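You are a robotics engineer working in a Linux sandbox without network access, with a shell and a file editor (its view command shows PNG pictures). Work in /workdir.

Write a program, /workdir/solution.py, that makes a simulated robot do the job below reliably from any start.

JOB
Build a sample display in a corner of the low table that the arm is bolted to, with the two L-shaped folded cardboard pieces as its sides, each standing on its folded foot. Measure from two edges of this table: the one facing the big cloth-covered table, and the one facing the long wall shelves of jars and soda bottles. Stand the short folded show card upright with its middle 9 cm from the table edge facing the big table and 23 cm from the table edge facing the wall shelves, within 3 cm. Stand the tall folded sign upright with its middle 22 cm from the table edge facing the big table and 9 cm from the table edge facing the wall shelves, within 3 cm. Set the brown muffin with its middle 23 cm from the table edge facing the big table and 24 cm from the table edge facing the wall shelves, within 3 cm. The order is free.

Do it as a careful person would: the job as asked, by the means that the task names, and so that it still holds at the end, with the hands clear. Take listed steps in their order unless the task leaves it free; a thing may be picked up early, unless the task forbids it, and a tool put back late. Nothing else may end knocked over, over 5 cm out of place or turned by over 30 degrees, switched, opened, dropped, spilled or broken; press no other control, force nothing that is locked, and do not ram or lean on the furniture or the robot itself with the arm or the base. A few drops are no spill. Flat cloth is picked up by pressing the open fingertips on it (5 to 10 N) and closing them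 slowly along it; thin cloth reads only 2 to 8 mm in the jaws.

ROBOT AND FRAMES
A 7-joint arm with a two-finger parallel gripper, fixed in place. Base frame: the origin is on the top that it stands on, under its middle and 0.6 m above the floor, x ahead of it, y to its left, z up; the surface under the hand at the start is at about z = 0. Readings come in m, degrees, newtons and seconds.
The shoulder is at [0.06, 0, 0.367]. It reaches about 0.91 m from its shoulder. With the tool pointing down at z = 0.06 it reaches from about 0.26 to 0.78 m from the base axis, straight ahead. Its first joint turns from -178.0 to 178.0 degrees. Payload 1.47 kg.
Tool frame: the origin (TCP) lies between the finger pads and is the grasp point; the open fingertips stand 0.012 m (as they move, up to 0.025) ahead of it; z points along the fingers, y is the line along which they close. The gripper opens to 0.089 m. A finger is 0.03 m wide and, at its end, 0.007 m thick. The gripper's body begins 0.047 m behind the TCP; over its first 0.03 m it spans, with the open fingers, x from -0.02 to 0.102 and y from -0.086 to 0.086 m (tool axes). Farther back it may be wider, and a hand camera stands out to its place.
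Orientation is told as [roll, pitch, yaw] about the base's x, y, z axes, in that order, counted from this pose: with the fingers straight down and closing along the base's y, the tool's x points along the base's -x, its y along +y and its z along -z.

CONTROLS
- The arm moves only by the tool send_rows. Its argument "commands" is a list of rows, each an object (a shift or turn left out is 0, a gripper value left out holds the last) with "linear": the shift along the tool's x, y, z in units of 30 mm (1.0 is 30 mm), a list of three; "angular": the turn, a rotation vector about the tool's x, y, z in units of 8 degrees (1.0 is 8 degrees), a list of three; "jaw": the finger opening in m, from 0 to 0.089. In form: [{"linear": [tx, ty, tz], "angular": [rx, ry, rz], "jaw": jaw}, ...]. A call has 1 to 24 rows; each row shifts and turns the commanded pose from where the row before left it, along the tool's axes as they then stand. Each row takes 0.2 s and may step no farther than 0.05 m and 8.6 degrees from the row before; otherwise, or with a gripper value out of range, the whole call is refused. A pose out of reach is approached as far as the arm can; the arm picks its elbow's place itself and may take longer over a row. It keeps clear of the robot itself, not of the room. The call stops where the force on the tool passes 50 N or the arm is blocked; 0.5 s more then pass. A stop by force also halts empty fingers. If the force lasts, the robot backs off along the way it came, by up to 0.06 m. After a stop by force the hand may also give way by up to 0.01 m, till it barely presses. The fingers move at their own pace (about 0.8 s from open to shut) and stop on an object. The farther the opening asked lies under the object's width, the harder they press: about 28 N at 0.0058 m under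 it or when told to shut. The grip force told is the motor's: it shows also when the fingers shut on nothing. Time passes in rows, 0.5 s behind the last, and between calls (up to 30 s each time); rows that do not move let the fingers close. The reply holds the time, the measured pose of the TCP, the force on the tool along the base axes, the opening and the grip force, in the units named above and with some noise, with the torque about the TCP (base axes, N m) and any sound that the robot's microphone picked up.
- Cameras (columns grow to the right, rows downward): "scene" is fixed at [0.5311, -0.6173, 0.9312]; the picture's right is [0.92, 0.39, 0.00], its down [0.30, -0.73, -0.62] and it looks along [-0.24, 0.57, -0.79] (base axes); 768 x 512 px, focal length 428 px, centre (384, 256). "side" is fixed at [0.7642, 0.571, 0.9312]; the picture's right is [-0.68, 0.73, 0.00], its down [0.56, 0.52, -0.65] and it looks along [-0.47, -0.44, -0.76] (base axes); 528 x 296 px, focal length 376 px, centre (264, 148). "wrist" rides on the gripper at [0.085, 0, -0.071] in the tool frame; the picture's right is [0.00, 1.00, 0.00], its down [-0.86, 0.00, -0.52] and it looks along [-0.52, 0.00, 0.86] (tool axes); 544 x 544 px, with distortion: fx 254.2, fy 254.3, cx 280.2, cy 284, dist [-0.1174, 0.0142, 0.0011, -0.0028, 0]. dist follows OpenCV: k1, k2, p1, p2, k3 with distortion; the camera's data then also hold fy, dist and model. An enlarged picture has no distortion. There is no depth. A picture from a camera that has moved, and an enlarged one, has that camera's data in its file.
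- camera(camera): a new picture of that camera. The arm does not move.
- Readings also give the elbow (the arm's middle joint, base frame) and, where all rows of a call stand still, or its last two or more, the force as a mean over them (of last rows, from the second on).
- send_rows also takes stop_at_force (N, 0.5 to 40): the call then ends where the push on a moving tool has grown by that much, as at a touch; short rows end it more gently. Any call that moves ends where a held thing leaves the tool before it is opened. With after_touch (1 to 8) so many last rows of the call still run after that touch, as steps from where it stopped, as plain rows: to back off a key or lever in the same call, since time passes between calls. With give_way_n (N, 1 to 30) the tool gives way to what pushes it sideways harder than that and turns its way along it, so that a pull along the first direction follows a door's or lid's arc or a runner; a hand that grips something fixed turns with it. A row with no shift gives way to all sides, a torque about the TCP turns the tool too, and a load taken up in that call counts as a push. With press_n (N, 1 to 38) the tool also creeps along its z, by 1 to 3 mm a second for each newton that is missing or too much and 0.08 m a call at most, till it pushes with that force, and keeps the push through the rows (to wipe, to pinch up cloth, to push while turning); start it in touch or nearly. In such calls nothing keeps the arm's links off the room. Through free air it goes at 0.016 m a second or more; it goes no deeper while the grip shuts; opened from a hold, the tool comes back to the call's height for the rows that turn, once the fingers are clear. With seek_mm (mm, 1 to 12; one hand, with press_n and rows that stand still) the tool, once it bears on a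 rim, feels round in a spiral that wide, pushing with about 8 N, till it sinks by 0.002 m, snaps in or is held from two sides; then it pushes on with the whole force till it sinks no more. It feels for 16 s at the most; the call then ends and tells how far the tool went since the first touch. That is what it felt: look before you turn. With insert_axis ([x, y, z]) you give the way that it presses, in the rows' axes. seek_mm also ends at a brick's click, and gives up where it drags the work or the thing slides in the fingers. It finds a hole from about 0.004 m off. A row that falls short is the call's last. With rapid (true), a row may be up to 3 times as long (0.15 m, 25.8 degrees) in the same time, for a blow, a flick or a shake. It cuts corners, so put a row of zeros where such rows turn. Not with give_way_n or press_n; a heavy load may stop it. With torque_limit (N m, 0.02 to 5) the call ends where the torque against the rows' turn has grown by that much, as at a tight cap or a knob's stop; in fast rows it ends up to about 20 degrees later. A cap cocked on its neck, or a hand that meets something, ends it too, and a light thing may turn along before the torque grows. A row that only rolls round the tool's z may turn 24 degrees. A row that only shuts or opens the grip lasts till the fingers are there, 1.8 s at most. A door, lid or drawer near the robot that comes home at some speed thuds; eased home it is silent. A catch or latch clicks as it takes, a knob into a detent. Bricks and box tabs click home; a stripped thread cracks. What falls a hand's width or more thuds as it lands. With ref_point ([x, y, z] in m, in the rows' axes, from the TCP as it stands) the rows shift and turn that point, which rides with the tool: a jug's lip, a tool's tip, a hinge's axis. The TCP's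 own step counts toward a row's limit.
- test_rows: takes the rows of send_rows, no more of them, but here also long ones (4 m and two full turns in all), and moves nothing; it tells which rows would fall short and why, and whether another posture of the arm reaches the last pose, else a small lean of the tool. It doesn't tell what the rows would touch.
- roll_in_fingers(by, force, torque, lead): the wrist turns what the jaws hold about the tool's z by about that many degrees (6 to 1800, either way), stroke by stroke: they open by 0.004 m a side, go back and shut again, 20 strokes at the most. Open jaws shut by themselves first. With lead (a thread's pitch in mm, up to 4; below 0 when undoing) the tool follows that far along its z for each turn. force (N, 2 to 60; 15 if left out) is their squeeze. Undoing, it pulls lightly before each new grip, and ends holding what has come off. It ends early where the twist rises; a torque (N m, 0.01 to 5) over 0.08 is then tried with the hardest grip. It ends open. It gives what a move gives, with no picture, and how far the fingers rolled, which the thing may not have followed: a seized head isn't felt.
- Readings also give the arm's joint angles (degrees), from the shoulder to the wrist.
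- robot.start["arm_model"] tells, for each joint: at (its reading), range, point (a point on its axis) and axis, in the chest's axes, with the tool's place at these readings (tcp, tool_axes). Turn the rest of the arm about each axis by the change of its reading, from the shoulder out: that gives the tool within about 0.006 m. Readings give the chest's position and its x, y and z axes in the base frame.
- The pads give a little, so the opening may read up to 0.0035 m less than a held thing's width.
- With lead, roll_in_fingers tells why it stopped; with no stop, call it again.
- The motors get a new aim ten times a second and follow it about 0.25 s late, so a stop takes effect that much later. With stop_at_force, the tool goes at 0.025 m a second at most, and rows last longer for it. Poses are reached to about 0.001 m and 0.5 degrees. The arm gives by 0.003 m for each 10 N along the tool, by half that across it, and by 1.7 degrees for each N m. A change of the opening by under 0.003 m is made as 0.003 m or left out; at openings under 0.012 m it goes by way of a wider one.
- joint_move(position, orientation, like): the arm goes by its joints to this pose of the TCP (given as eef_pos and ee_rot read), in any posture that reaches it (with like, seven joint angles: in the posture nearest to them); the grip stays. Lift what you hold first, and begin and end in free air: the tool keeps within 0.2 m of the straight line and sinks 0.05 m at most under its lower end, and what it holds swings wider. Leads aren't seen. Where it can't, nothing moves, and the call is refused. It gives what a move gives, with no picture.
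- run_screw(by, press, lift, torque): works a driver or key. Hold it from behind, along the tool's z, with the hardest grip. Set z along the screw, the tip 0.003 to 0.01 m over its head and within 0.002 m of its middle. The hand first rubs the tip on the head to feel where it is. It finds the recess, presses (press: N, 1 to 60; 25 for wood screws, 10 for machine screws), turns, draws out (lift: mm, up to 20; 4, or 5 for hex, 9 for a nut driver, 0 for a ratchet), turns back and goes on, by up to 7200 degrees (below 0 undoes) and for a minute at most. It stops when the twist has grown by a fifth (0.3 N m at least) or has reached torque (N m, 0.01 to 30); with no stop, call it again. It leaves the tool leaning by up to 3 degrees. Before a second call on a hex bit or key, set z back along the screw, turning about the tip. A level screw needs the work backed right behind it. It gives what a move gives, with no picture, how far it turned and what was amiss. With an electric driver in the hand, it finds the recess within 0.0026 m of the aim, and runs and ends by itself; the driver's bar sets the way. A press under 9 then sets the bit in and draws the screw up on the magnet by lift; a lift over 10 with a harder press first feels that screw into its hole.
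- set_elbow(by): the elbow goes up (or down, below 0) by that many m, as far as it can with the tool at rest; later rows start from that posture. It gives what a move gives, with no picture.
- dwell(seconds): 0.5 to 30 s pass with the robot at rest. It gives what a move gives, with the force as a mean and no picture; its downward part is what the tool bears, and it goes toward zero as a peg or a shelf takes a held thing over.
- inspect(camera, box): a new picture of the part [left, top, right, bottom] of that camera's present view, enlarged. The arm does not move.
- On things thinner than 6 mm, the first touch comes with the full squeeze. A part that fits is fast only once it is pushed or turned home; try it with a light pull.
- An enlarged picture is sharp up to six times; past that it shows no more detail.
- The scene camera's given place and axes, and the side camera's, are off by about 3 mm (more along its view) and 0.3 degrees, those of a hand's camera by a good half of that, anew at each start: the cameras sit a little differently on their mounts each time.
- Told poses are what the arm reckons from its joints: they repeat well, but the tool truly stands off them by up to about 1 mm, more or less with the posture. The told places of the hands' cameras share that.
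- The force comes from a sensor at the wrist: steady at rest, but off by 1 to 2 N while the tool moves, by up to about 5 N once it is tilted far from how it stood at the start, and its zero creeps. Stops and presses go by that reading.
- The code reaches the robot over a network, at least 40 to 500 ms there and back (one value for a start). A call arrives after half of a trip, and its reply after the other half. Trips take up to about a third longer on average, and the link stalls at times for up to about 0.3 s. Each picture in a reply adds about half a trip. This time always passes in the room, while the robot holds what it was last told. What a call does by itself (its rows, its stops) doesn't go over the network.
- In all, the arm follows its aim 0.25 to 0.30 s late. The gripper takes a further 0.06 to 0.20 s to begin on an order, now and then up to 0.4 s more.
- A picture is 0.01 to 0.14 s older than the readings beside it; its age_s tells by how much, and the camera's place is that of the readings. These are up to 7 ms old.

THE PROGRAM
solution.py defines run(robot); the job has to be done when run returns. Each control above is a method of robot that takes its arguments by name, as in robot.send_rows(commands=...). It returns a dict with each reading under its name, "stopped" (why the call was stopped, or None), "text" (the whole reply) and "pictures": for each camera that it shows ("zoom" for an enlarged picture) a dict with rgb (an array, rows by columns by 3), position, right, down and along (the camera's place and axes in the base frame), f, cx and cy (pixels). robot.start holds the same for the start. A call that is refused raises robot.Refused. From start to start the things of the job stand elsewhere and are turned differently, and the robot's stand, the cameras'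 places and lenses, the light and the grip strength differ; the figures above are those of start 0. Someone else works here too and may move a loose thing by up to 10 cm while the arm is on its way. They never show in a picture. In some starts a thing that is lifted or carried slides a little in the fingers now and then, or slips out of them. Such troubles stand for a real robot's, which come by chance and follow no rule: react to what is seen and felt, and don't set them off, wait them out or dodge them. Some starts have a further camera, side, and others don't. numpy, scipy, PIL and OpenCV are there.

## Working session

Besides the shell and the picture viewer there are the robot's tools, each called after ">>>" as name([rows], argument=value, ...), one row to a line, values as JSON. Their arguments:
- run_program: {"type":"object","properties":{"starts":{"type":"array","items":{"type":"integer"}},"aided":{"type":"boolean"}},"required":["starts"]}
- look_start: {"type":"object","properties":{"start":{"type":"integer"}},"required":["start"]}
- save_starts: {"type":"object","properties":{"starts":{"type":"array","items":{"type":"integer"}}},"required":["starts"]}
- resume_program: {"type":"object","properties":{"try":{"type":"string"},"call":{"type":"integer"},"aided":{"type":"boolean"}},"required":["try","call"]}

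Start 0 reads:
time: 0.0
eef_pos: [0.4441, 0.1912, 0.3712]
ee_rot: [0.0, 0.1, 0.0]
contact_force: [0.0, 0.0, 0.0]
moment: [0.0, 0.0, 0.0]
gripper_width: 0.0887
grip_force: 0.0
joint angles: [60.5, -10.9, -31.6, 119.5, -6.0, 70.0, -148.6]
elbow: [0.078, -0.0229, 0.6628]
chest position: [0.0, 0.0, 0.3671]
chest axes: [[1.0, 0.0, 0.0], [0.0, 1.0, 0.0], [0.0, 0.0, 1.0]]
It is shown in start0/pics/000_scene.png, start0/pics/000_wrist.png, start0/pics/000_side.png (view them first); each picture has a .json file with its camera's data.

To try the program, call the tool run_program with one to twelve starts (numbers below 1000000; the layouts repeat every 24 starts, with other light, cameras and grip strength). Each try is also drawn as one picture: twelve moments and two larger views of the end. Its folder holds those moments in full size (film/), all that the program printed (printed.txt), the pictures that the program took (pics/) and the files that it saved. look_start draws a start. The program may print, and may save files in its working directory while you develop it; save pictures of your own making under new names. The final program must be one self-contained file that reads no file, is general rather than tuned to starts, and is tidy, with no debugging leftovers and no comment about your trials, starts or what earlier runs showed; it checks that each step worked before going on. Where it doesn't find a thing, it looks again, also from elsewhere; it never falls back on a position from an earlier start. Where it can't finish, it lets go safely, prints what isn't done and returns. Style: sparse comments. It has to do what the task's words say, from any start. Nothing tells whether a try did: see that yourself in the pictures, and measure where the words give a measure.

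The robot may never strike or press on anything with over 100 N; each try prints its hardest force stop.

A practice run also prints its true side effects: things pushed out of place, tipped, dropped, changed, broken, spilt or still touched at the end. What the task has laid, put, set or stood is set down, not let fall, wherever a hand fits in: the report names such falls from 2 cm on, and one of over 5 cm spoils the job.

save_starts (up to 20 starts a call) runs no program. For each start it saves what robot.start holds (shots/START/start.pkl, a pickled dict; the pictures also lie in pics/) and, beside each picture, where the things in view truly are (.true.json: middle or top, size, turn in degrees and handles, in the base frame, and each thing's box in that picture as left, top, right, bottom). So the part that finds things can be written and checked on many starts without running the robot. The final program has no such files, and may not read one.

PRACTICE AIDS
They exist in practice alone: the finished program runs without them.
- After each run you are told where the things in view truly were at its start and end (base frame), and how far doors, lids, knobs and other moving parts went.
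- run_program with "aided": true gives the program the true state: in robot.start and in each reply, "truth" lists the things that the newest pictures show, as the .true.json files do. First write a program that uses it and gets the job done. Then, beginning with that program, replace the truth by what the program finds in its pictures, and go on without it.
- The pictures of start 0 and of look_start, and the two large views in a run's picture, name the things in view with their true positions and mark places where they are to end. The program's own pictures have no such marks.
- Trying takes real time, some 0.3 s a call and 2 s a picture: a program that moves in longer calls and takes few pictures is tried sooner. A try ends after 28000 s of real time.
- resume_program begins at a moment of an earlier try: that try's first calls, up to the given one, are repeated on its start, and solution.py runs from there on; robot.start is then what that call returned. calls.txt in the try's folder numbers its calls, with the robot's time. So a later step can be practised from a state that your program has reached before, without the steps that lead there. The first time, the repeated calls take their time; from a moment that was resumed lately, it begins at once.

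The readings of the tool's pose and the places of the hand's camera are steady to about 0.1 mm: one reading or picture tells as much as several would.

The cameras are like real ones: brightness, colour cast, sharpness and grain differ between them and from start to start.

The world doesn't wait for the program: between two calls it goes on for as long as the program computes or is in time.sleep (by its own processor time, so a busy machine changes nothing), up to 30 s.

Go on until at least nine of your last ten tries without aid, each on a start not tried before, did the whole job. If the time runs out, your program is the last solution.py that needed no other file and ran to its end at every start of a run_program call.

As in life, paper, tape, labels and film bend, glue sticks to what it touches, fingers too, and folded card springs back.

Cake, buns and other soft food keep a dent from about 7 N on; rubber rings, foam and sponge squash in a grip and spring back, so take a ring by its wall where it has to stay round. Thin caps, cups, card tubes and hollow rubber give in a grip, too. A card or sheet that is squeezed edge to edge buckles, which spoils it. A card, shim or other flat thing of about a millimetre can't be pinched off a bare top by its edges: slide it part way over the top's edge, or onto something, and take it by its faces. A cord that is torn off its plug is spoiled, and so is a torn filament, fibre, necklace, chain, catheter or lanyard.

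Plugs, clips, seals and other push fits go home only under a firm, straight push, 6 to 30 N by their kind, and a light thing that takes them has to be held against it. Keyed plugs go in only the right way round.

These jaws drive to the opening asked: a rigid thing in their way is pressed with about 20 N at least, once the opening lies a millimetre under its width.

```bash
cd /workdir; ls -laR . | head -50; cat start0/pics/*.json; nproc; free -g; python3 -c "import cv2, numpy, scipy; print(cv2.__version__, numpy.__version__, scipy.__version__)"; pip list 2>/dev/null
```

```text
.:
total 16
drwxr-xr-x  4 agent agent 4096 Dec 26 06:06 .
drwxr-xr-x 22 root  root  4096 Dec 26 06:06 ..
drwxr-xr-x  2 agent agent 4096 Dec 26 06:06 pics
drwxr-xr-x  3 agent agent 4096 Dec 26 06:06 start0

./pics:
total 8
drwxr-xr-x 2 agent agent 4096 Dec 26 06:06 .
drwxr-xr-x 4 agent agent 4096 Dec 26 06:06 ..

./start0:
total 12
drwxr-xr-x 3 agent agent 4096 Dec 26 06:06 .
drwxr-xr-x 4 agent agent 4096 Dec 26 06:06 ..
drwxr-xr-x 2 agent agent 4096 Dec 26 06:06 pics

./start0/pics:
total 1204
drwxr-xr-x 2 agent agent   4096 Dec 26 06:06 .
drwxr-xr-x 3 agent agent   4096 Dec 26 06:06 ..
-rw-r--r-- 1 agent agent    197 Jan  1  1970 000_scene.json
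-rw-r--r-- 1 agent agent 561612 Jan  1  1970 000_scene.png
-rw-r--r-- 1 agent agent    196 Jan  1  1970 000_side.json
-rw-r--r-- 1 agent agent 255785 Jan  1  1970 000_side.png
-rw-r--r-- 1 agent agent    271 Jan  1  1970 000_wrist.json
-rw-r--r-- 1 agent agent 387239 Jan  1  1970 000_wrist.png
{"position": [0.5311, -0.6173, 0.9312], "right": [0.9228, 0.3853, 0.0], "down": [0.3028, -0.7252, -0.6183], "along": [-0.2382, 0.5706, -0.7859], "f": 428.3, "cx": 384.0, "cy": 256.0, "age_s": 0.06}{"position": [0.7642, 0.571, 0.9312], "right": [-0.6825, 0.7309, 0.0], "down": [0.5576, 0.5207, -0.6464], "along": [-0.4725, -0.4412, -0.763], "f": 376.1, "cx": 264.0, "cy": 148.0, "age_s": 0.065}{"position": [0.3589, 0.1905, 0.4421], "right": [-0.0019, 1.0, 0.0013], "down": [0.856, 0.001, 0.5169], "along": [0.5169, 0.0021, -0.856], "f": 254.2, "cx": 280.2, "cy": 284.0, "fy": 254.3, "dist": [-0.1174, 0.0142, 0.0011, -0.0028, 0], "model": "radial", "age_s": 0.027}2
               total        used        free      shared  buff/cache   available
Mem:               3           0           3           0           0           3
Swap:              0           0           0
4.12.0 2.3.5 1.16.1
```

View /workdir/start0/pics/000_scene.png

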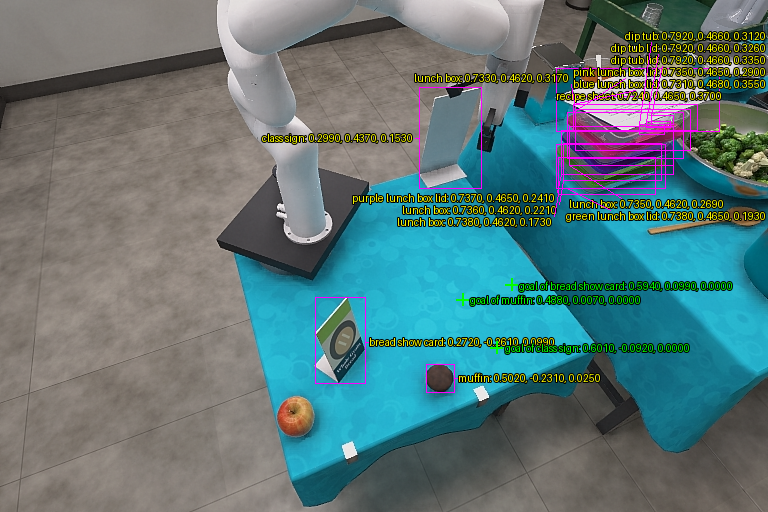

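View /workdir/start0/pics/000_wrist.png

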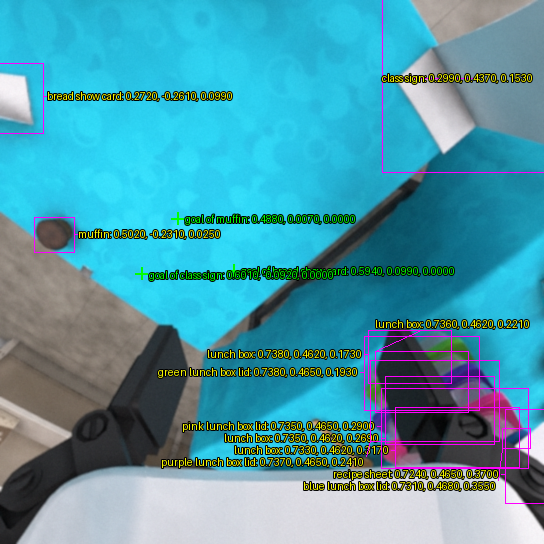

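View /workdir/start0/pics/000_side.png

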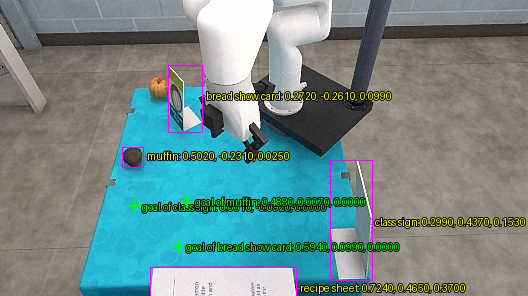

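>>> save_starts(starts=[0,1,2,3,4,5,6,7,8,9,10,11,12,13,14,15,16,17,18,19])

```text
shots/0: start.pkl, pics/000_scene.true.json, pics/000_wrist.true.json, pics/000_side.true.json
shots/1: start.pkl, pics/000_scene.true.json, pics/000_wrist.true.json, pics/000_side.true.json
shots/2: start.pkl, pics/000_scene.true.json, pics/000_wrist.true.json, pics/000_side.true.json
shots/3: start.pkl, pics/000_scene.true.json, pics/000_wrist.true.json, pics/000_side.true.json
shots/4: start.pkl, pics/000_scene.true.json, pics/000_wrist.true.json, pics/000_side.true.json
shots/5: start.pkl, pics/000_scene.true.json, pics/000_wrist.true.json, pics/000_side.true.json
shots/6: start.pkl, pics/000_scene.true.json, pics/000_wrist.true.json, pics/000_side.true.json
shots/7: start.pkl, pics/000_scene.true.json, pics/000_wrist.true.json, pics/000_side.true.json
shots/8: start.pkl, pics/000_scene.true.json, pics/000_wrist.true.json, pics/000_side.true.json
shots/9: start.pkl, pics/000_scene.true.json, pics/000_wrist.true.json, pics/000_side.true.json
shots/10: start.pkl, pics/000_scene.true.json, pics/000_wrist.true.json, pics/000_side.true.json
shots/11: start.pkl, pics/000_scene.true.json, pics/000_wrist.true.json, pics/000_side.true.json
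shots/12: start.pkl, pics/000_scene.true.json, pics/000_wrist.true.json, pics/000_side.true.json
shots/13: start.pkl, pics/000_scene.true.json, pics/000_wrist.true.json, pics/000_side.true.json
shots/14: start.pkl, pics/000_scene.true.json, pics/000_wrist.true.json, pics/000_side.true.json
shots/15: start.pkl, pics/000_scene.true.json, pics/000_wrist.true.json, pics/000_side.true.json
shots/16: start.pkl, pics/000_scene.true.json, pics/000_wrist.true.json, pics/000_side.true.json
shots/17: start.pkl, pics/000_scene.true.json, pics/000_wrist.true.json, pics/000_side.true.json
shots/18: start.pkl, pics/000_scene.true.json, pics/000_wrist.true.json, pics/000_side.true.json
shots/19: start.pkl, pics/000_scene.true.json, pics/000_wrist.true.json, pics/000_side.true.json
```

```bash
cd /workdir; ls shots/0 shots/0/pics; cat shots/0/pics/000_scene.true.json; python3 -c "
import pickle
d=pickle.load(open('shots/0/start.pkl','rb'))
for k,v in d.items():
    if k!='pictures': print(k,v)
for k,v in d['pictures'].items(): print(k,{a:(b if a!='rgb' else b.shape) for a,b in v.items()})
"
```

```text
shots/0:
pics
start.pkl

shots/0/pics:
000_scene.json
000_scene.png
000_scene.true.json
000_side.json
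000_side.png
000_side.true.json
000_wrist.json
000_wrist.png
000_wrist.true.json
{"time_s": 0.0, "things": [{"name": "bread show card", "centre": [0.272, -0.261, 0.099], "size": [0.1, 0.071, 0.198], "yaw": 78.0, "tilt": 0, "foot_top_z": [0.0, 0.198], "box": [315, 297, 365, 383]}, {"name": "low side table", "top": [0.304, -0.007, 0.0], "size": [0.7, 0.66], "yaw": -135.0}, {"name": "class sign", "centre": [0.299, 0.437, 0.153], "size": [0.14, 0.071, 0.307], "yaw": -135.0, "tilt": 0, "foot_top_z": [0.0, 0.307], "box": [419, 87, 481, 188]}, {"name": "muffin", "centre": [0.502, -0.231, 0.025], "size": [0.061, 0.062, 0.049], "yaw": 177.0, "tilt": 0, "foot_top_z": [0.0, 0.05], "box": [426, 364, 454, 392]}, {"name": "recipe sheet", "centre": [0.724, 0.465, 0.37], "corners": [[0.708, 0.29, 0.382], [0.897, 0.495, 0.392], [0.741, 0.64, 0.355], [0.553, 0.435, 0.343]], "top_z": 0.392, "own_corners": [[0.741, 0.64, 0.355], [0.553, 0.435, 0.343], [0.708, 0.29, 0.382], [0.897, 0.495, 0.392]], "lies_open": 1.0, "box": [556, 68, 719, 131]}, {"name": "blue lunch box lid", "centre": [0.731, 0.468, 0.355], "size": [0.244, 0.173, 0.01], "yaw": -133.0, "tilt": 10, "foot_top_z": [0.33, 0.379], "box": [573, 104, 697, 130]}, {"name": "lunch box", "centre": [0.733, 0.462, 0.317], "size": [0.228, 0.158, 0.045], "yaw": -133.0, "tilt": 0, "foot_top_z": [0.294, 0.339], "box": [575, 109, 690, 150]}, {"name": "pink lunch box lid", "centre": [0.735, 0.465, 0.29], "size": [0.244, 0.173, 0.01], "yaw": -136.0, "tilt": 0, "foot_top_z": [0.285, 0.295], "box": [567, 112, 683, 158]}, {"name": "lunch box", "centre": [0.735, 0.462, 0.269], "size": [0.228, 0.158, 0.045], "yaw": -136.0, "tilt": 0, "foot_top_z": [0.246, 0.291], "box": [569, 126, 673, 165]}, {"name": "purple lunch box lid", "centre": [0.737, 0.465, 0.241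], "size": [0.244, 0.173, 0.01], "yaw": -134.0, "tilt": 0, "foot_top_z": [0.236, 0.246], "box": [561, 130, 673, 174]}, {"name": "lunch box", "centre": [0.736, 0.462, 0.221], "size": [0.228, 0.158, 0.045], "yaw": -134.0, "tilt": 0, "foot_top_z": [0.198, 0.243], "box": [563, 143, 661, 180]}, {"name": "green lunch box lid", "centre": [0.738, 0.465, 0.193], "size": [0.244, 0.173, 0.01], "yaw": -137.0, "tilt": 0, "foot_top_z": [0.188, 0.198], "box": [556, 144, 665, 188]}, {"name": "dip tub lid", "centre": [0.792, 0.466, 0.335], "size": [0.064, 0.064, 0.01], "yaw": -132.0, "tilt": 180, "foot_top_z": [0.33, 0.34], "box": [651, 115, 673, 124]}, {"name": "dip tub lid", "centre": [0.792, 0.466, 0.326], "size": [0.064, 0.064, 0.01], "yaw": -132.0, "tilt": 0, "foot_top_z": [0.321, 0.331], "box": [646, 121, 670, 127]}, {"name": "lunch box", "centre": [0.738, 0.462, 0.173], "size": [0.228, 0.158, 0.045], "yaw": -137.0, "tilt": 0, "foot_top_z": [0.15, 0.195], "box": [558, 157, 655, 194]}, {"name": "dip tub", "centre": [0.792, 0.466, 0.312], "size": [0.056, 0.056, 0.028], "yaw": -132.0, "tilt": 0, "foot_top_z": [0.298, 0.327], "box": [639, 124, 664, 134]}]}stopped None
text time: 0.0
eef_pos: [0.4441, 0.1912, 0.3712]
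ee_rot: [0.0, 0.1, 0.0]
contact_force: [0.0, 0.0, 0.0]
moment: [0.0, 0.0, 0.0]
gripper_width: 0.0887
grip_force: 0.0
joint angles: [60.5, -10.9, -31.6, 119.5, -6.0, 70.0, -148.6]
elbow: [0.078, -0.0229, 0.6628]
chest position: [0.0, 0.0, 0.3671]
chest axes: [[1.0, 0.0, 0.0], [0.0, 1.0, 0.0], [0.0, 0.0, 1.0]]
time 0.0
eef_pos [0.4441, 0.1912, 0.3712]
ee_rot [0.0, 0.1, 0.0]
contact_force [0.0, 0.0, 0.0]
moment [0.0, 0.0, 0.0]
gripper_width 0.0887
grip_force 0.0
joint angles [60.5, -10.9, -31.6, 119.5, -6.0, 70.0, -148.6]
elbow [0.078, -0.0229, 0.6628]
chest position [0.0, 0.0, 0.3671]
chest axes [[1.0, 0.0, 0.0], [0.0, 1.0, 0.0], [0.0, 0.0, 1.0]]
arm_model {'at': [60.54, -10.87, -31.58, 119.46, -5.99, 69.98, -148.57], 'range': [[-175.0, 175.0], [-116.0, 118.0], [-175.0, 175.0], [-3.0, 181.0], [-175.0, 175.0], [-95.0, 178.0], [-175.0, 175.0]], 'point': [[0.06, 0.0, 0.0], [0.06, 0.0, 0.0], [0.0328, -0.0481, 0.2878], [0.0784, -0.0234, 0.2962], [0.3795, 0.1515, 0.2511], [0.3795, 0.1515, 0.2511], [0.4442, 0.1912, 0.1541]], 'axis': [[0.0, 0.0, 1.0], [-0.8707, 0.4919, 0.0], [-0.0928, -0.1642, 0.9821], [-0.4887, 0.8669, 0.0988], [0.801, 0.4906, -0.3431], [-0.5221, 0.8529, 0.0007], [-0.001, 0.0003, -1.0]], 'slides': [False, False, False, False, False, False, False], 'tcp': [0.4441, 0.1913, 0.0043], 'tool_axes': [[-1.0, -0.0007, 0.001], [-0.0007, 1.0, 0.0003], [-0.001, 0.0003, -1.0]]}
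scene {'position': array([ 0.5311, -0.6173,  0.9312]), 'right': array([0.9228, 0.3853, 0.    ]), 'down': array([ 0.3028, -0.7252, -0.6183]), 'along': array([-0.2382,  0.5706, -0.7859]), 'f': 428.3, 'cx': 384.0, 'cy': 256.0, 'age_s': 0.06, 'rgb': (512, 768, 3)}
wrist {'position': array([0.3589, 0.1905, 0.4421]), 'right': array([-0.0019,  1.    ,  0.0013]), 'down': array([0.856 , 0.001 , 0.5169]), 'along': array([ 0.5169,  0.0021, -0.856 ]), 'f': 254.2, 'cx': 280.2, 'cy': 284.0, 'fy': 254.3, 'dist': array([-0.1174,  0.0142,  0.0011, -0.0028,  0.    ]), 'model': 'radial', 'age_s': 0.027, 'rgb': (544, 544, 3)}
side {'position': array([0.7642, 0.571 , 0.9312]), 'right': array([-0.6825,  0.7309,  0.    ]), 'down': array([ 0.5576,  0.5207, -0.6464]), 'along': array([-0.4725, -0.4412, -0.763 ]), 'f': 376.1, 'cx': 264.0, 'cy': 148.0, 'age_s': 0.065, 'rgb': (296, 528, 3)}
```

>>> save_starts(starts=[20,21,22,23,24,25,26,27,28,29,30,31,32,33,34,35,36,37,38,39])

```text
shots/20: start.pkl, pics/000_scene.true.json, pics/000_wrist.true.json, pics/000_side.true.json
shots/21: start.pkl, pics/000_scene.true.json, pics/000_wrist.true.json, pics/000_side.true.json
shots/22: start.pkl, pics/000_scene.true.json, pics/000_wrist.true.json, pics/000_side.true.json
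shots/23: start.pkl, pics/000_scene.true.json, pics/000_wrist.true.json, pics/000_side.true.json
shots/24: start.pkl, pics/000_scene.true.json, pics/000_wrist.true.json, pics/000_side.true.json
shots/25: start.pkl, pics/000_scene.true.json, pics/000_wrist.true.json, pics/000_side.true.json
shots/26: start.pkl, pics/000_scene.true.json, pics/000_wrist.true.json, pics/000_side.true.json
shots/27: start.pkl, pics/000_scene.true.json, pics/000_wrist.true.json, pics/000_side.true.json
shots/28: start.pkl, pics/000_scene.true.json, pics/000_wrist.true.json, pics/000_side.true.json
shots/29: start.pkl, pics/000_scene.true.json, pics/000_wrist.true.json, pics/000_side.true.json
shots/30: start.pkl, pics/000_scene.true.json, pics/000_wrist.true.json, pics/000_side.true.json
shots/31: start.pkl, pics/000_scene.true.json, pics/000_wrist.true.json, pics/000_side.true.json
shots/32: start.pkl, pics/000_scene.true.json, pics/000_wrist.true.json, pics/000_side.true.json
shots/33: start.pkl, pics/000_scene.true.json, pics/000_wrist.true.json, pics/000_side.true.json
shots/34: start.pkl, pics/000_scene.true.json, pics/000_wrist.true.json, pics/000_side.true.json
shots/35: start.pkl, pics/000_scene.true.json, pics/000_wrist.true.json, pics/000_side.true.json
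shots/36: start.pkl, pics/000_scene.true.json, pics/000_wrist.true.json, pics/000_side.true.json
shots/37: start.pkl, pics/000_scene.true.json, pics/000_wrist.true.json, pics/000_side.true.json
shots/38: start.pkl, pics/000_scene.true.json, pics/000_wrist.true.json, pics/000_side.true.json
shots/39: start.pkl, pics/000_scene.true.json, pics/000_wrist.true.json, pics/000_side.true.json
```

```bash
cd /workdir; mkdir -p dev; cat > dev/common.py <<'E'
import pickle, json, numpy as np, cv2, glob, os
def load(s):
    d=pickle.load(open(f'/workdir/shots/{s}/start.pkl','rb'))
    T={}
    for f in glob.glob(f'/workdir/shots/{s}/pics/*.true.json'):
        for t in json.load(open(f))['things']:
            T.setdefault(t['name'],t)
    return d,T
E
cd dev; python3 -c "
from common import *
for s in range(40):
    d,T=load(s)
    print(s,'eef',d['eef_pos'],d['ee_rot'],list(d['pictures']), d['pictures']['scene']['position'], d['pictures']['scene']['f'])
    for n in ['low side table','bread show card','class sign','muffin']:
        t=T.get(n)
        print('    ',n, t and (t.get('centre',t.get('top')),t['size'],t['yaw'],t.get('tilt')))
    print('    ',[n for n in T if 'lunch' not in n and 'dip' not in n and n not in ['low side table','bread show card','class sign','muffin']])
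"
python3 -c "
from common import *
for k in range(4):
    ims=[]
    for s in range(k*6,k*6+6):
        d,T=load(s); im=d['pictures']['scene']['rgb'].copy(); cv2.putText(im,str(s),(10,40),0,1.2,(255,255,0),2); ims.append(cv2.resize(im,(768,512)))
    cv2.imwrite(f'm{k}.png',np.vstack([np.hstack(ims[i:i+2]) for i in (0,2,4)])[:,:,::-1])
"
```

```text
0 eef [0.4441, 0.1912, 0.3712] [0.0, 0.1, 0.0] ['scene', 'wrist', 'side'] [ 0.5311 -0.6173  0.9312] 428.3
     low side table ([0.304, -0.007, 0.0], [0.7, 0.66], -135.0, None)
     bread show card ([0.272, -0.261, 0.099], [0.1, 0.071, 0.198], 78.0, 0)
     class sign ([0.299, 0.437, 0.153], [0.14, 0.071, 0.307], -135.0, 0)
     muffin ([0.502, -0.231, 0.025], [0.061, 0.062, 0.049], 177.0, 0)
     ['recipe sheet']
1 eef [0.2772, 0.281, 0.3394] [0.0, 0.0, 0.1] ['scene', 'wrist', 'side'] [ 0.841  -0.5205  0.8231] 558.5
     low side table ([0.304, -0.007, 0.0], [0.7, 0.66], -135.0, None)
     bread show card ([0.419, -0.324, 0.099], [0.1, 0.071, 0.198], -1.0, 0)
     class sign ([0.268, 0.292, 0.153], [0.14, 0.071, 0.307], -135.0, 0)
     muffin ([0.211, 0.076, 0.025], [0.061, 0.062, 0.049], 21.0, 0)
     []
2 eef [0.3562, 0.1581, 0.3143] [0.0, 0.0, 0.0] ['scene', 'wrist', 'side'] [0.931  0.6442 0.6986] 696.6
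     low side table ([0.22, 0.21, 0.0], [0.7, 0.66], -90.0, None)
     bread show card ([0.412, 0.023, 0.099], [0.1, 0.071, 0.198], 105.0, 0)
     class sign ([0.121, 0.307, 0.153], [0.14, 0.071, 0.307], -90.0, 0)
     muffin ([0.202, 0.142, 0.025], [0.061, 0.062, 0.049], 51.0, 0)
     ['apple']
3 eef [0.3805, 0.0797, 0.3918] [0.0, 0.0, 0.0] ['scene', 'wrist', 'side'] [0.7433 0.6042 0.9404] 700.5
     low side table ([0.22, 0.21, 0.0], [0.7, 0.66], -90.0, None)
     bread show card ([0.521, 0.145, 0.099], [0.1, 0.071, 0.198], 140.0, 0)
     class sign ([0.083, 0.402, 0.153], [0.14, 0.071, 0.307], -90.0, 0)
     muffin ([0.266, 0.314, 0.025], [0.061, 0.062, 0.049], 32.0, 0)
     ['apple']
4 eef [0.4116, 0.212, 0.3607] [0.0, 0.0, -0.1] ['scene', 'wrist', 'side'] [-0.3334  1.1045  0.9695] 703.4
     low side table ([0.22, 0.16, 0.0], [0.7, 0.66], -90.0, None)
     bread show card ([0.477, 0.092, 0.099], [0.1, 0.071, 0.198], -169.0, 0)
     class sign ([0.078, 0.33, 0.153], [0.14, 0.071, 0.307], -110.0, 0)
     muffin ([0.212, 0.34, 0.025], [0.061, 0.062, 0.049], -82.0, 0)
     []
5 eef [0.3879, 0.1387, 0.3186] [0.0, 0.0, 0.0] ['scene', 'wrist', 'side'] [ 0.9308 -0.4041  0.7833] 631.9
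     low side table ([0.304, -0.007, 0.0], [0.7, 0.66], -135.0, None)
     bread show card ([0.492, -0.021, 0.099], [0.1, 0.071, 0.198], -116.0, 0)
     class sign ([0.246, 0.377, 0.153], [0.14, 0.071, 0.307], -135.0, 0)
     muffin ([0.313, 0.146, 0.025], [0.061, 0.062, 0.049], 66.0, 0)
     []
6 eef [0.4348, 0.3094, 0.3597] [0.0, 0.0, 0.0] ['scene', 'wrist', 'side'] [0.637  0.6286 0.9958] 646.2
     low side table ([0.22, 0.26, 0.0], [0.7, 0.66], -90.0, None)
     bread show card ([0.51, 0.165, 0.099], [0.1, 0.071, 0.198], 136.0, 0)
     class sign ([0.035, 0.44, 0.153], [0.14, 0.071, 0.307], -90.0, 0)
     muffin ([0.27, 0.224, 0.025], [0.061, 0.062, 0.049], 116.0, 0)
     []
7 eef [0.4488, -0.2187, 0.3359] [0.1, 0.1, -0.1] ['scene', 'wrist', 'side'] [ 0.8825 -0.5063  0.7716] 703.4
     low side table ([0.16, -0.22, 0.0], [0.7, 0.66], 180.0, None)
     bread show card ([0.253, -0.317, 0.099], [0.1, 0.071, 0.198], 109.0, 0)
     class sign ([0.317, 0.053, 0.153], [0.14, 0.071, 0.307], 178.0, 0)
     muffin ([0.227, -0.097, 0.025], [0.061, 0.062, 0.049], -53.0, 0)
     ['recipe sheet']
8 eef [0.456, 0.2778, 0.339] [0.0, 0.0, 0.0] ['scene', 'wrist', 'side'] [1.0153 0.5182 1.1757] 703.4
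     low side table ([0.304, -0.007, 0.0], [0.7, 0.66], -135.0, None)
     bread show card ([0.564, -0.168, 0.1], [0.1, 0.071, 0.198], 121.0, 1)
     class sign ([0.296, 0.359, 0.153], [0.14, 0.071, 0.307], -135.0, 0)
     muffin ([0.407, 0.128, 0.025], [0.061, 0.062, 0.049], 107.0, 0)
     ['recipe sheet', 'napkin dispenser']
9 eef [0.3716, 0.1238, 0.393] [0.1, 0.0, -0.1] ['scene', 'wrist', 'side'] [ 0.6928 -0.4625  0.7364] 460.1
     low side table ([0.17, 0.16, 0.0], [0.7, 0.66], -90.0, None)
     bread show card ([0.289, 0.183, 0.099], [0.1, 0.071, 0.198], -43.0, 0)
     class sign ([0.021, 0.315, 0.153], [0.14, 0.071, 0.307], -90.0, 0)
     muffin ([0.266, 0.033, 0.025], [0.061, 0.062, 0.049], 20.0, 0)
     []
10 eef [0.4607, 0.2695, 0.3169] [0.0, 0.0, -0.1] ['scene', 'wrist', 'side'] [-0.3366  0.8077  0.7832] 487.2
     low side table ([0.22, 0.21, 0.0], [0.7, 0.66], -90.0, None)
     bread show card ([0.5, 0.058, 0.099], [0.1, 0.071, 0.198], -48.0, 0)
     class sign ([0.183, 0.162, 0.153], [0.14, 0.071, 0.307], -90.0, 0)
     muffin ([0.293, 0.225, 0.025], [0.061, 0.062, 0.049], -152.0, 0)
     []
11 eef [0.3664, 0.1394, 0.3786] [0.1, 0.0, -0.1] ['scene', 'wrist', 'side'] [-0.4134  0.6557  1.2772] 674.6
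     low side table ([0.22, 0.21, 0.0], [0.7, 0.66], -90.0, None)
     bread show card ([0.514, 0.267, 0.099], [0.1, 0.071, 0.198], 87.0, 0)
     class sign ([0.155, 0.334, 0.153], [0.14, 0.071, 0.307], -90.0, 0)
     muffin ([0.016, 0.309, 0.025], [0.061, 0.062, 0.049], -127.0, 0)
     ['apple']
12 eef [0.4454, -0.126, 0.3784] [0.0, 0.0, 0.1] ['scene', 'wrist', 'side'] [0.8319 0.6279 0.7888] 604.9
     low side table ([0.339, 0.028, 0.0], [0.7, 0.66], -135.0, None)
     bread show card ([0.379, -0.102, 0.099], [0.1, 0.071, 0.198], 171.0, 0)
     class sign ([0.221, 0.335, 0.153], [0.14, 0.071, 0.307], -135.0, 0)
     muffin ([0.242, 0.121, 0.025], [0.061, 0.062, 0.049], 9.0, 0)
     ['apple']
13 eef [0.4056, -0.2228, 0.3402] [0.0, 0.0, 0.0] ['scene', 'wrist', 'side'] [-0.0249  0.8963  1.1962] 703.4
     low side table ([0.339, 0.028, 0.0], [0.7, 0.66], -135.0, None)
     bread show card ([0.598, -0.107, 0.099], [0.1, 0.071, 0.198], -148.0, 0)
     class sign ([0.335, 0.433, 0.153], [0.14, 0.071, 0.307], -135.0, 0)
     muffin ([0.446, 0.058, 0.025], [0.061, 0.062, 0.049], 87.0, 0)
     ['apple']
14 eef [0.421, -0.1802, 0.3518] [0.0, 0.0, 0.0] ['scene', 'wrist', 'side'] [0.7513 0.6507 0.756 ] 554.6
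     low side table ([0.304, -0.007, 0.0], [0.7, 0.66], -135.0, None)
     bread show card ([0.28, -0.111, 0.099], [0.1, 0.071, 0.198], -33.0, 0)
     class sign ([0.464, 0.178, 0.153], [0.14, 0.071, 0.307], -135.0, 0)
     muffin ([0.158, 0.232, 0.025], [0.061, 0.062, 0.049], 58.0, 0)
     ['apple']
15 eef [0.1428, 0.4837, 0.2964] [0.0, 0.1, 0.1] ['scene', 'wrist', 'side'] [ 0.8119 -0.055   0.9243] 479.1
     low side table ([0.22, 0.21, 0.0], [0.7, 0.66], -90.0, None)
     bread show card ([0.41, 0.278, 0.099], [0.1, 0.071, 0.198], -149.0, 0)
     class sign ([0.047, 0.32, 0.153], [0.14, 0.071, 0.307], -90.0, 0)
     muffin ([0.253, 0.218, 0.025], [0.061, 0.062, 0.049], 31.0, 0)
     ['recipe sheet']
16 eef [0.227, -0.2899, 0.3512] [0.1, -0.1, -0.1] ['scene', 'wrist', 'side'] [ 0.888  -0.3204  0.9296] 703.4
     low side table ([0.26, -0.17, 0.0], [0.7, 0.66], 180.0, None)
     bread show card ([0.218, -0.394, 0.099], [0.1, 0.071, 0.198], 54.0, 0)
     class sign ([0.517, -0.12, 0.153], [0.14, 0.071, 0.307], 180.0, 0)
     muffin ([0.246, 0.036, 0.025], [0.061, 0.062, 0.049], 70.0, 0)
     ['apple']
17 eef [0.4624, -0.0079, 0.2854] [-0.1, 0.0, 0.0] ['scene', 'wrist', 'side'] [-0.3645 -0.6038  0.8783] 477.8
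     low side table ([0.26, -0.22, 0.0], [0.7, 0.66], 180.0, None)
     bread show card ([0.109, -0.21, 0.099], [0.1, 0.071, 0.198], -104.0, 0)
     class sign ([0.431, -0.147, 0.153], [0.14, 0.071, 0.307], 180.0, 0)
     muffin ([0.176, -0.059, 0.025], [0.061, 0.062, 0.049], 106.0, 0)
     ['napkin dispenser']
18 eef [0.4619, -0.0337, 0.292] [0.0, 0.0, 0.1] ['scene', 'wrist', 'side'] [-0.2564 -0.6348  0.9638] 445.4
     low side table ([0.21, -0.22, 0.0], [0.7, 0.66], 180.0, None)
     bread show card ([0.308, -0.501, 0.099], [0.1, 0.071, 0.198], 0.0, 0)
     class sign ([0.49, -0.137, 0.153], [0.14, 0.071, 0.307], 180.0, 0)
     muffin ([0.248, -0.121, 0.025], [0.061, 0.062, 0.049], 132.0, 0)
     ['napkin dispenser', 'recipe sheet', 'napkin dispenser front']
19 eef [0.4094, 0.2162, 0.3774] [0.0, -0.1, 0.0] ['scene', 'wrist', 'side'] [0.1992 0.8415 0.9198] 511.1
     low side table ([0.22, 0.21, 0.0], [0.7, 0.66], -90.0, None)
     bread show card ([0.374, -0.08, 0.099], [0.1, 0.071, 0.198], -140.0, 0)
     class sign ([0.155, 0.378, 0.153], [0.14, 0.071, 0.307], -90.0, 0)
     muffin ([0.286, 0.089, 0.025], [0.061, 0.062, 0.049], -130.0, 0)
     []
20 eef [0.3902, 0.1445, 0.395] [0.1, -0.1, 0.0] ['scene', 'wrist', 'side'] [-0.3366  0.4073  0.9967] 504.7
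     low side table ([0.22, 0.21, 0.0], [0.7, 0.66], -90.0, None)
     bread show card ([0.312, 0.072, 0.099], [0.1, 0.071, 0.198], -158.0, 0)
     class sign ([0.06, 0.505, 0.153], [0.14, 0.071, 0.307], -90.0, 0)
     muffin ([0.485, 0.208, 0.025], [0.061, 0.062, 0.049], -124.0, 0)
     ['apple']
21 eef [0.404, 0.2255, 0.382] [0.0, 0.0, 0.0] ['scene', 'wrist', 'side'] [ 0.9119 -0.4425  0.709 ] 482.5
     low side table ([0.22, 0.01, 0.0], [0.7, 0.66], -90.0, None)
     bread show card ([0.452, -0.03, 0.099], [0.1, 0.071, 0.198], 72.0, 0)
     class sign ([0.224, 0.189, 0.153], [0.14, 0.071, 0.307], -90.0, 0)
     muffin ([0.129, -0.172, 0.025], [0.061, 0.062, 0.049], -14.0, 0)
     []
22 eef [0.3804, 0.0931, 0.378] [0.1, 0.0, 0.0] ['scene', 'wrist', 'side'] [ 0.7821 -0.1048  1.0117] 596.8
     low side table ([0.269, -0.042, 0.0], [0.7, 0.66], -135.0, None)
     bread show card ([0.286, -0.406, 0.099], [0.1, 0.071, 0.198], -97.0, 0)
     class sign ([0.289, 0.374, 0.153], [0.14, 0.071, 0.307], -135.0, 0)
     muffin ([0.428, 0.127, 0.025], [0.061, 0.062, 0.049], -121.0, 0)
     []
23 eef [0.3633, 0.1446, 0.3525] [0.1, 0.1, 0.1] ['scene', 'wrist', 'side'] [ 0.7108 -0.4389  0.7445] 460.5
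     low side table ([0.22, 0.21, 0.0], [0.7, 0.66], -90.0, None)
     bread show card ([0.432, 0.033, 0.099], [0.1, 0.071, 0.198], 180.0, 0)
     class sign ([-0.003, 0.322, 0.153], [0.14, 0.071, 0.307], -90.0, 0)
     muffin ([0.337, 0.233, 0.025], [0.061, 0.062, 0.049], 45.0, 0)
     ['apple']
24 eef [0.4526, -0.0975, 0.3564] [0.0, 0.0, 0.1] ['scene', 'wrist', 'side'] [ 0.9011 -0.8708  0.9931] 680.9
     low side table ([0.304, -0.007, 0.0], [0.7, 0.66], -135.0, None)
     bread show card ([0.272, -0.261, 0.099], [0.1, 0.071, 0.198], 78.0, 0)
     class sign ([0.298, 0.437, 0.153], [0.14, 0.071, 0.307], -135.0, 0)
     muffin ([0.502, -0.231, 0.025], [0.061, 0.062, 0.049], 177.0, 0)
     []
25 eef [0.4645, 0.0799, 0.3789] [0.0, 0.0, 0.0] ['scene', 'wrist', 'side'] [0.9325 0.491  1.2694] 703.4
     low side table ([0.304, -0.007, 0.0], [0.7, 0.66], -135.0, None)
     bread show card ([0.419, -0.324, 0.099], [0.1, 0.071, 0.198], -1.0, 0)
     class sign ([0.268, 0.292, 0.153], [0.14, 0.071, 0.307], -135.0, 0)
     muffin ([0.211, 0.076, 0.025], [0.061, 0.062, 0.049], 21.0, 0)
     []
26 eef [0.4185, 0.1969, 0.3441] [-0.1, 0.0, 0.0] ['scene', 'wrist', 'side'] [0.759  0.4848 0.9649] 641.3
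     low side table ([0.22, 0.21, 0.0], [0.7, 0.66], -90.0, None)
     bread show card ([0.412, 0.023, 0.099], [0.1, 0.071, 0.198], 105.0, 0)
     class sign ([0.121, 0.307, 0.153], [0.14, 0.071, 0.307], -90.0, 0)
     muffin ([0.202, 0.142, 0.025], [0.061, 0.062, 0.049], 51.0, 0)
     ['apple']
27 eef [0.0546, 0.4073, 0.2959] [0.0, 0.0, 0.0] ['scene', 'wrist', 'side'] [ 0.9317 -0.1505  0.7864] 487.2
     low side table ([0.22, 0.21, 0.0], [0.7, 0.66], -90.0, None)
     bread show card ([0.52, 0.146, 0.099], [0.1, 0.071, 0.198], 140.0, 0)
     class sign ([0.083, 0.402, 0.153], [0.14, 0.071, 0.307], -90.0, 0)
     muffin ([0.266, 0.314, 0.025], [0.061, 0.062, 0.049], 32.0, 0)
     []
28 eef [0.131, 0.3626, 0.2887] [0.0, 0.0, 0.0] ['scene', 'wrist', 'side'] [ 0.6387 -0.398   0.8829] 472.5
     low side table ([0.22, 0.16, 0.0], [0.7, 0.66], -90.0, None)
     bread show card ([0.477, 0.092, 0.099], [0.1, 0.071, 0.198], -169.0, 0)
     class sign ([0.079, 0.33, 0.153], [0.14, 0.071, 0.307], -108.0, 0)
     muffin ([0.212, 0.34, 0.025], [0.061, 0.062, 0.049], -82.0, 0)
     ['recipe sheet']
29 eef [0.2561, 0.3745, 0.3834] [0.0, 0.0, 0.0] ['scene', 'wrist', 'side'] [ 0.7444 -0.5229  0.87  ] 492.7
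     low side table ([0.304, -0.007, 0.0], [0.7, 0.66], -135.0, None)
     bread show card ([0.492, -0.021, 0.099], [0.1, 0.071, 0.198], -116.0, 0)
     class sign ([0.246, 0.377, 0.153], [0.14, 0.071, 0.307], -135.0, 0)
     muffin ([0.313, 0.146, 0.025], [0.061, 0.062, 0.049], 66.0, 0)
     ['napkin dispenser', 'napkin dispenser front']
30 eef [0.1491, 0.4271, 0.3213] [0.1, 0.0, 0.0] ['scene', 'wrist', 'side'] [0.2277 0.8973 0.934 ] 611.4
     low side table ([0.22, 0.26, 0.0], [0.7, 0.66], -90.0, None)
     bread show card ([0.51, 0.165, 0.099], [0.1, 0.071, 0.198], 136.0, 0)
     class sign ([0.035, 0.44, 0.153], [0.14, 0.071, 0.307], -90.0, 0)
     muffin ([0.27, 0.224, 0.025], [0.061, 0.062, 0.049], 116.0, 0)
     []
31 eef [0.1744, -0.4749, 0.3665] [0.0, 0.0, 0.0] ['scene', 'wrist', 'side'] [0.9285 0.2694 1.1974] 703.4
     low side table ([0.16, -0.22, 0.0], [0.7, 0.66], 180.0, None)
     bread show card ([0.253, -0.317, 0.099], [0.1, 0.071, 0.198], 109.0, 0)
     class sign ([0.319, 0.039, 0.153], [0.14, 0.071, 0.307], -172.0, 0)
     muffin ([0.227, -0.097, 0.025], [0.061, 0.062, 0.049], -53.0, 0)
     ['apple']
32 eef [0.4165, 0.048, 0.3591] [0.0, 0.0, 0.0] ['scene', 'wrist', 'side'] [0.4547 0.5602 0.9873] 552.2
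     low side table ([0.304, -0.007, 0.0], [0.7, 0.66], -135.0, None)
     bread show card ([0.564, -0.168, 0.1], [0.1, 0.071, 0.198], 121.0, 1)
     class sign ([0.296, 0.359, 0.153], [0.14, 0.071, 0.307], -135.0, 0)
     muffin ([0.407, 0.128, 0.025], [0.061, 0.062, 0.049], 107.0, 0)
     []
33 eef [0.3908, 0.3642, 0.362] [0.0, 0.0, 0.0] ['scene', 'wrist', 'side'] [ 0.5958 -0.2668  0.9667] 454.5
     low side table ([0.17, 0.16, 0.0], [0.7, 0.66], -90.0, None)
     bread show card ([0.289, 0.183, 0.099], [0.1, 0.071, 0.198], -43.0, 0)
     class sign ([0.021, 0.315, 0.153], [0.14, 0.071, 0.307], -90.0, 0)
     muffin ([0.266, 0.033, 0.025], [0.061, 0.062, 0.049], 20.0, 0)
     []
34 eef [0.2986, 0.3582, 0.3684] [0.0, 0.0, 0.0] ['scene', 'wrist', 'side'] [ 0.3878 -0.5988  0.7364] 572.6
     low side table ([0.22, 0.21, 0.0], [0.7, 0.66], -90.0, None)
     bread show card ([0.5, 0.058, 0.099], [0.1, 0.071, 0.198], -48.0, 0)
     class sign ([0.183, 0.162, 0.153], [0.14, 0.071, 0.307], -90.0, 0)
     muffin ([0.293, 0.225, 0.025], [0.061, 0.062, 0.049], -152.0, 0)
     []
35 eef [-0.0331, 0.478, 0.3621] [0.0, 0.0, 0.0] ['scene', 'wrist', 'side'] [0.3863 0.7718 0.9797] 703.4
     low side table ([0.22, 0.21, 0.0], [0.7, 0.66], -90.0, None)
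     bread show card ([0.514, 0.267, 0.099], [0.1, 0.071, 0.198], 87.0, 0)
     class sign ([0.155, 0.334, 0.153], [0.14, 0.071, 0.307], -90.0, 0)
     muffin ([0.016, 0.309, 0.025], [0.061, 0.062, 0.049], -127.0, 0)
     ['napkin dispenser', 'recipe sheet']
36 eef [0.2868, 0.2497, 0.301] [-0.1, 0.1, 0.1] ['scene', 'wrist', 'side'] [0.8567 0.6693 0.7185] 617.8
     low side table ([0.339, 0.028, 0.0], [0.7, 0.66], -135.0, None)
     bread show card ([0.379, -0.102, 0.099], [0.1, 0.071, 0.198], 171.0, 0)
     class sign ([0.221, 0.335, 0.153], [0.14, 0.071, 0.307], -135.0, 0)
     muffin ([0.242, 0.121, 0.025], [0.061, 0.062, 0.049], 9.0, 0)
     []
37 eef [0.2738, 0.3933, 0.3926] [0.0, 0.0, 0.1] ['scene', 'wrist', 'side'] [ 0.8959 -0.4722  0.7865] 563.9
     low side table ([0.339, 0.028, 0.0], [0.7, 0.66], -135.0, None)
     bread show card ([0.598, -0.107, 0.099], [0.1, 0.071, 0.198], -148.0, 0)
     class sign ([0.335, 0.433, 0.153], [0.14, 0.071, 0.307], -135.0, 0)
     muffin ([0.446, 0.058, 0.025], [0.061, 0.062, 0.049], 87.0, 0)
     ['napkin dispenser']
38 eef [0.3877, 0.1898, 0.3771] [0.0, 0.0, 0.0] ['scene', 'wrist', 'side'] [ 1.0514 -0.3906  0.7068] 703.4
     low side table ([0.304, -0.007, 0.0], [0.7, 0.66], -135.0, None)
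     bread show card ([0.28, -0.111, 0.099], [0.1, 0.071, 0.198], -33.0, 0)
     class sign ([0.464, 0.178, 0.153], [0.14, 0.071, 0.307], -135.0, 0)
     muffin ([0.158, 0.232, 0.025], [0.061, 0.062, 0.049], 58.0, 0)
     ['recipe sheet']
39 eef [0.0129, 0.4543, 0.3767] [-0.1, 0.0, -0.1] ['scene', 'wrist', 'side'] [0.9244 0.1313 0.8626] 524.3
     low side table ([0.22, 0.21, 0.0], [0.7, 0.66], -90.0, None)
     bread show card ([0.41, 0.278, 0.099], [0.1, 0.071, 0.198], -149.0, 0)
     class sign ([0.047, 0.32, 0.153], [0.14, 0.071, 0.307], -90.0, 0)
     muffin ([0.253, 0.218, 0.025], [0.061, 0.062, 0.049], 31.0, 0)
     ['recipe sheet', 'napkin dispenser']
```

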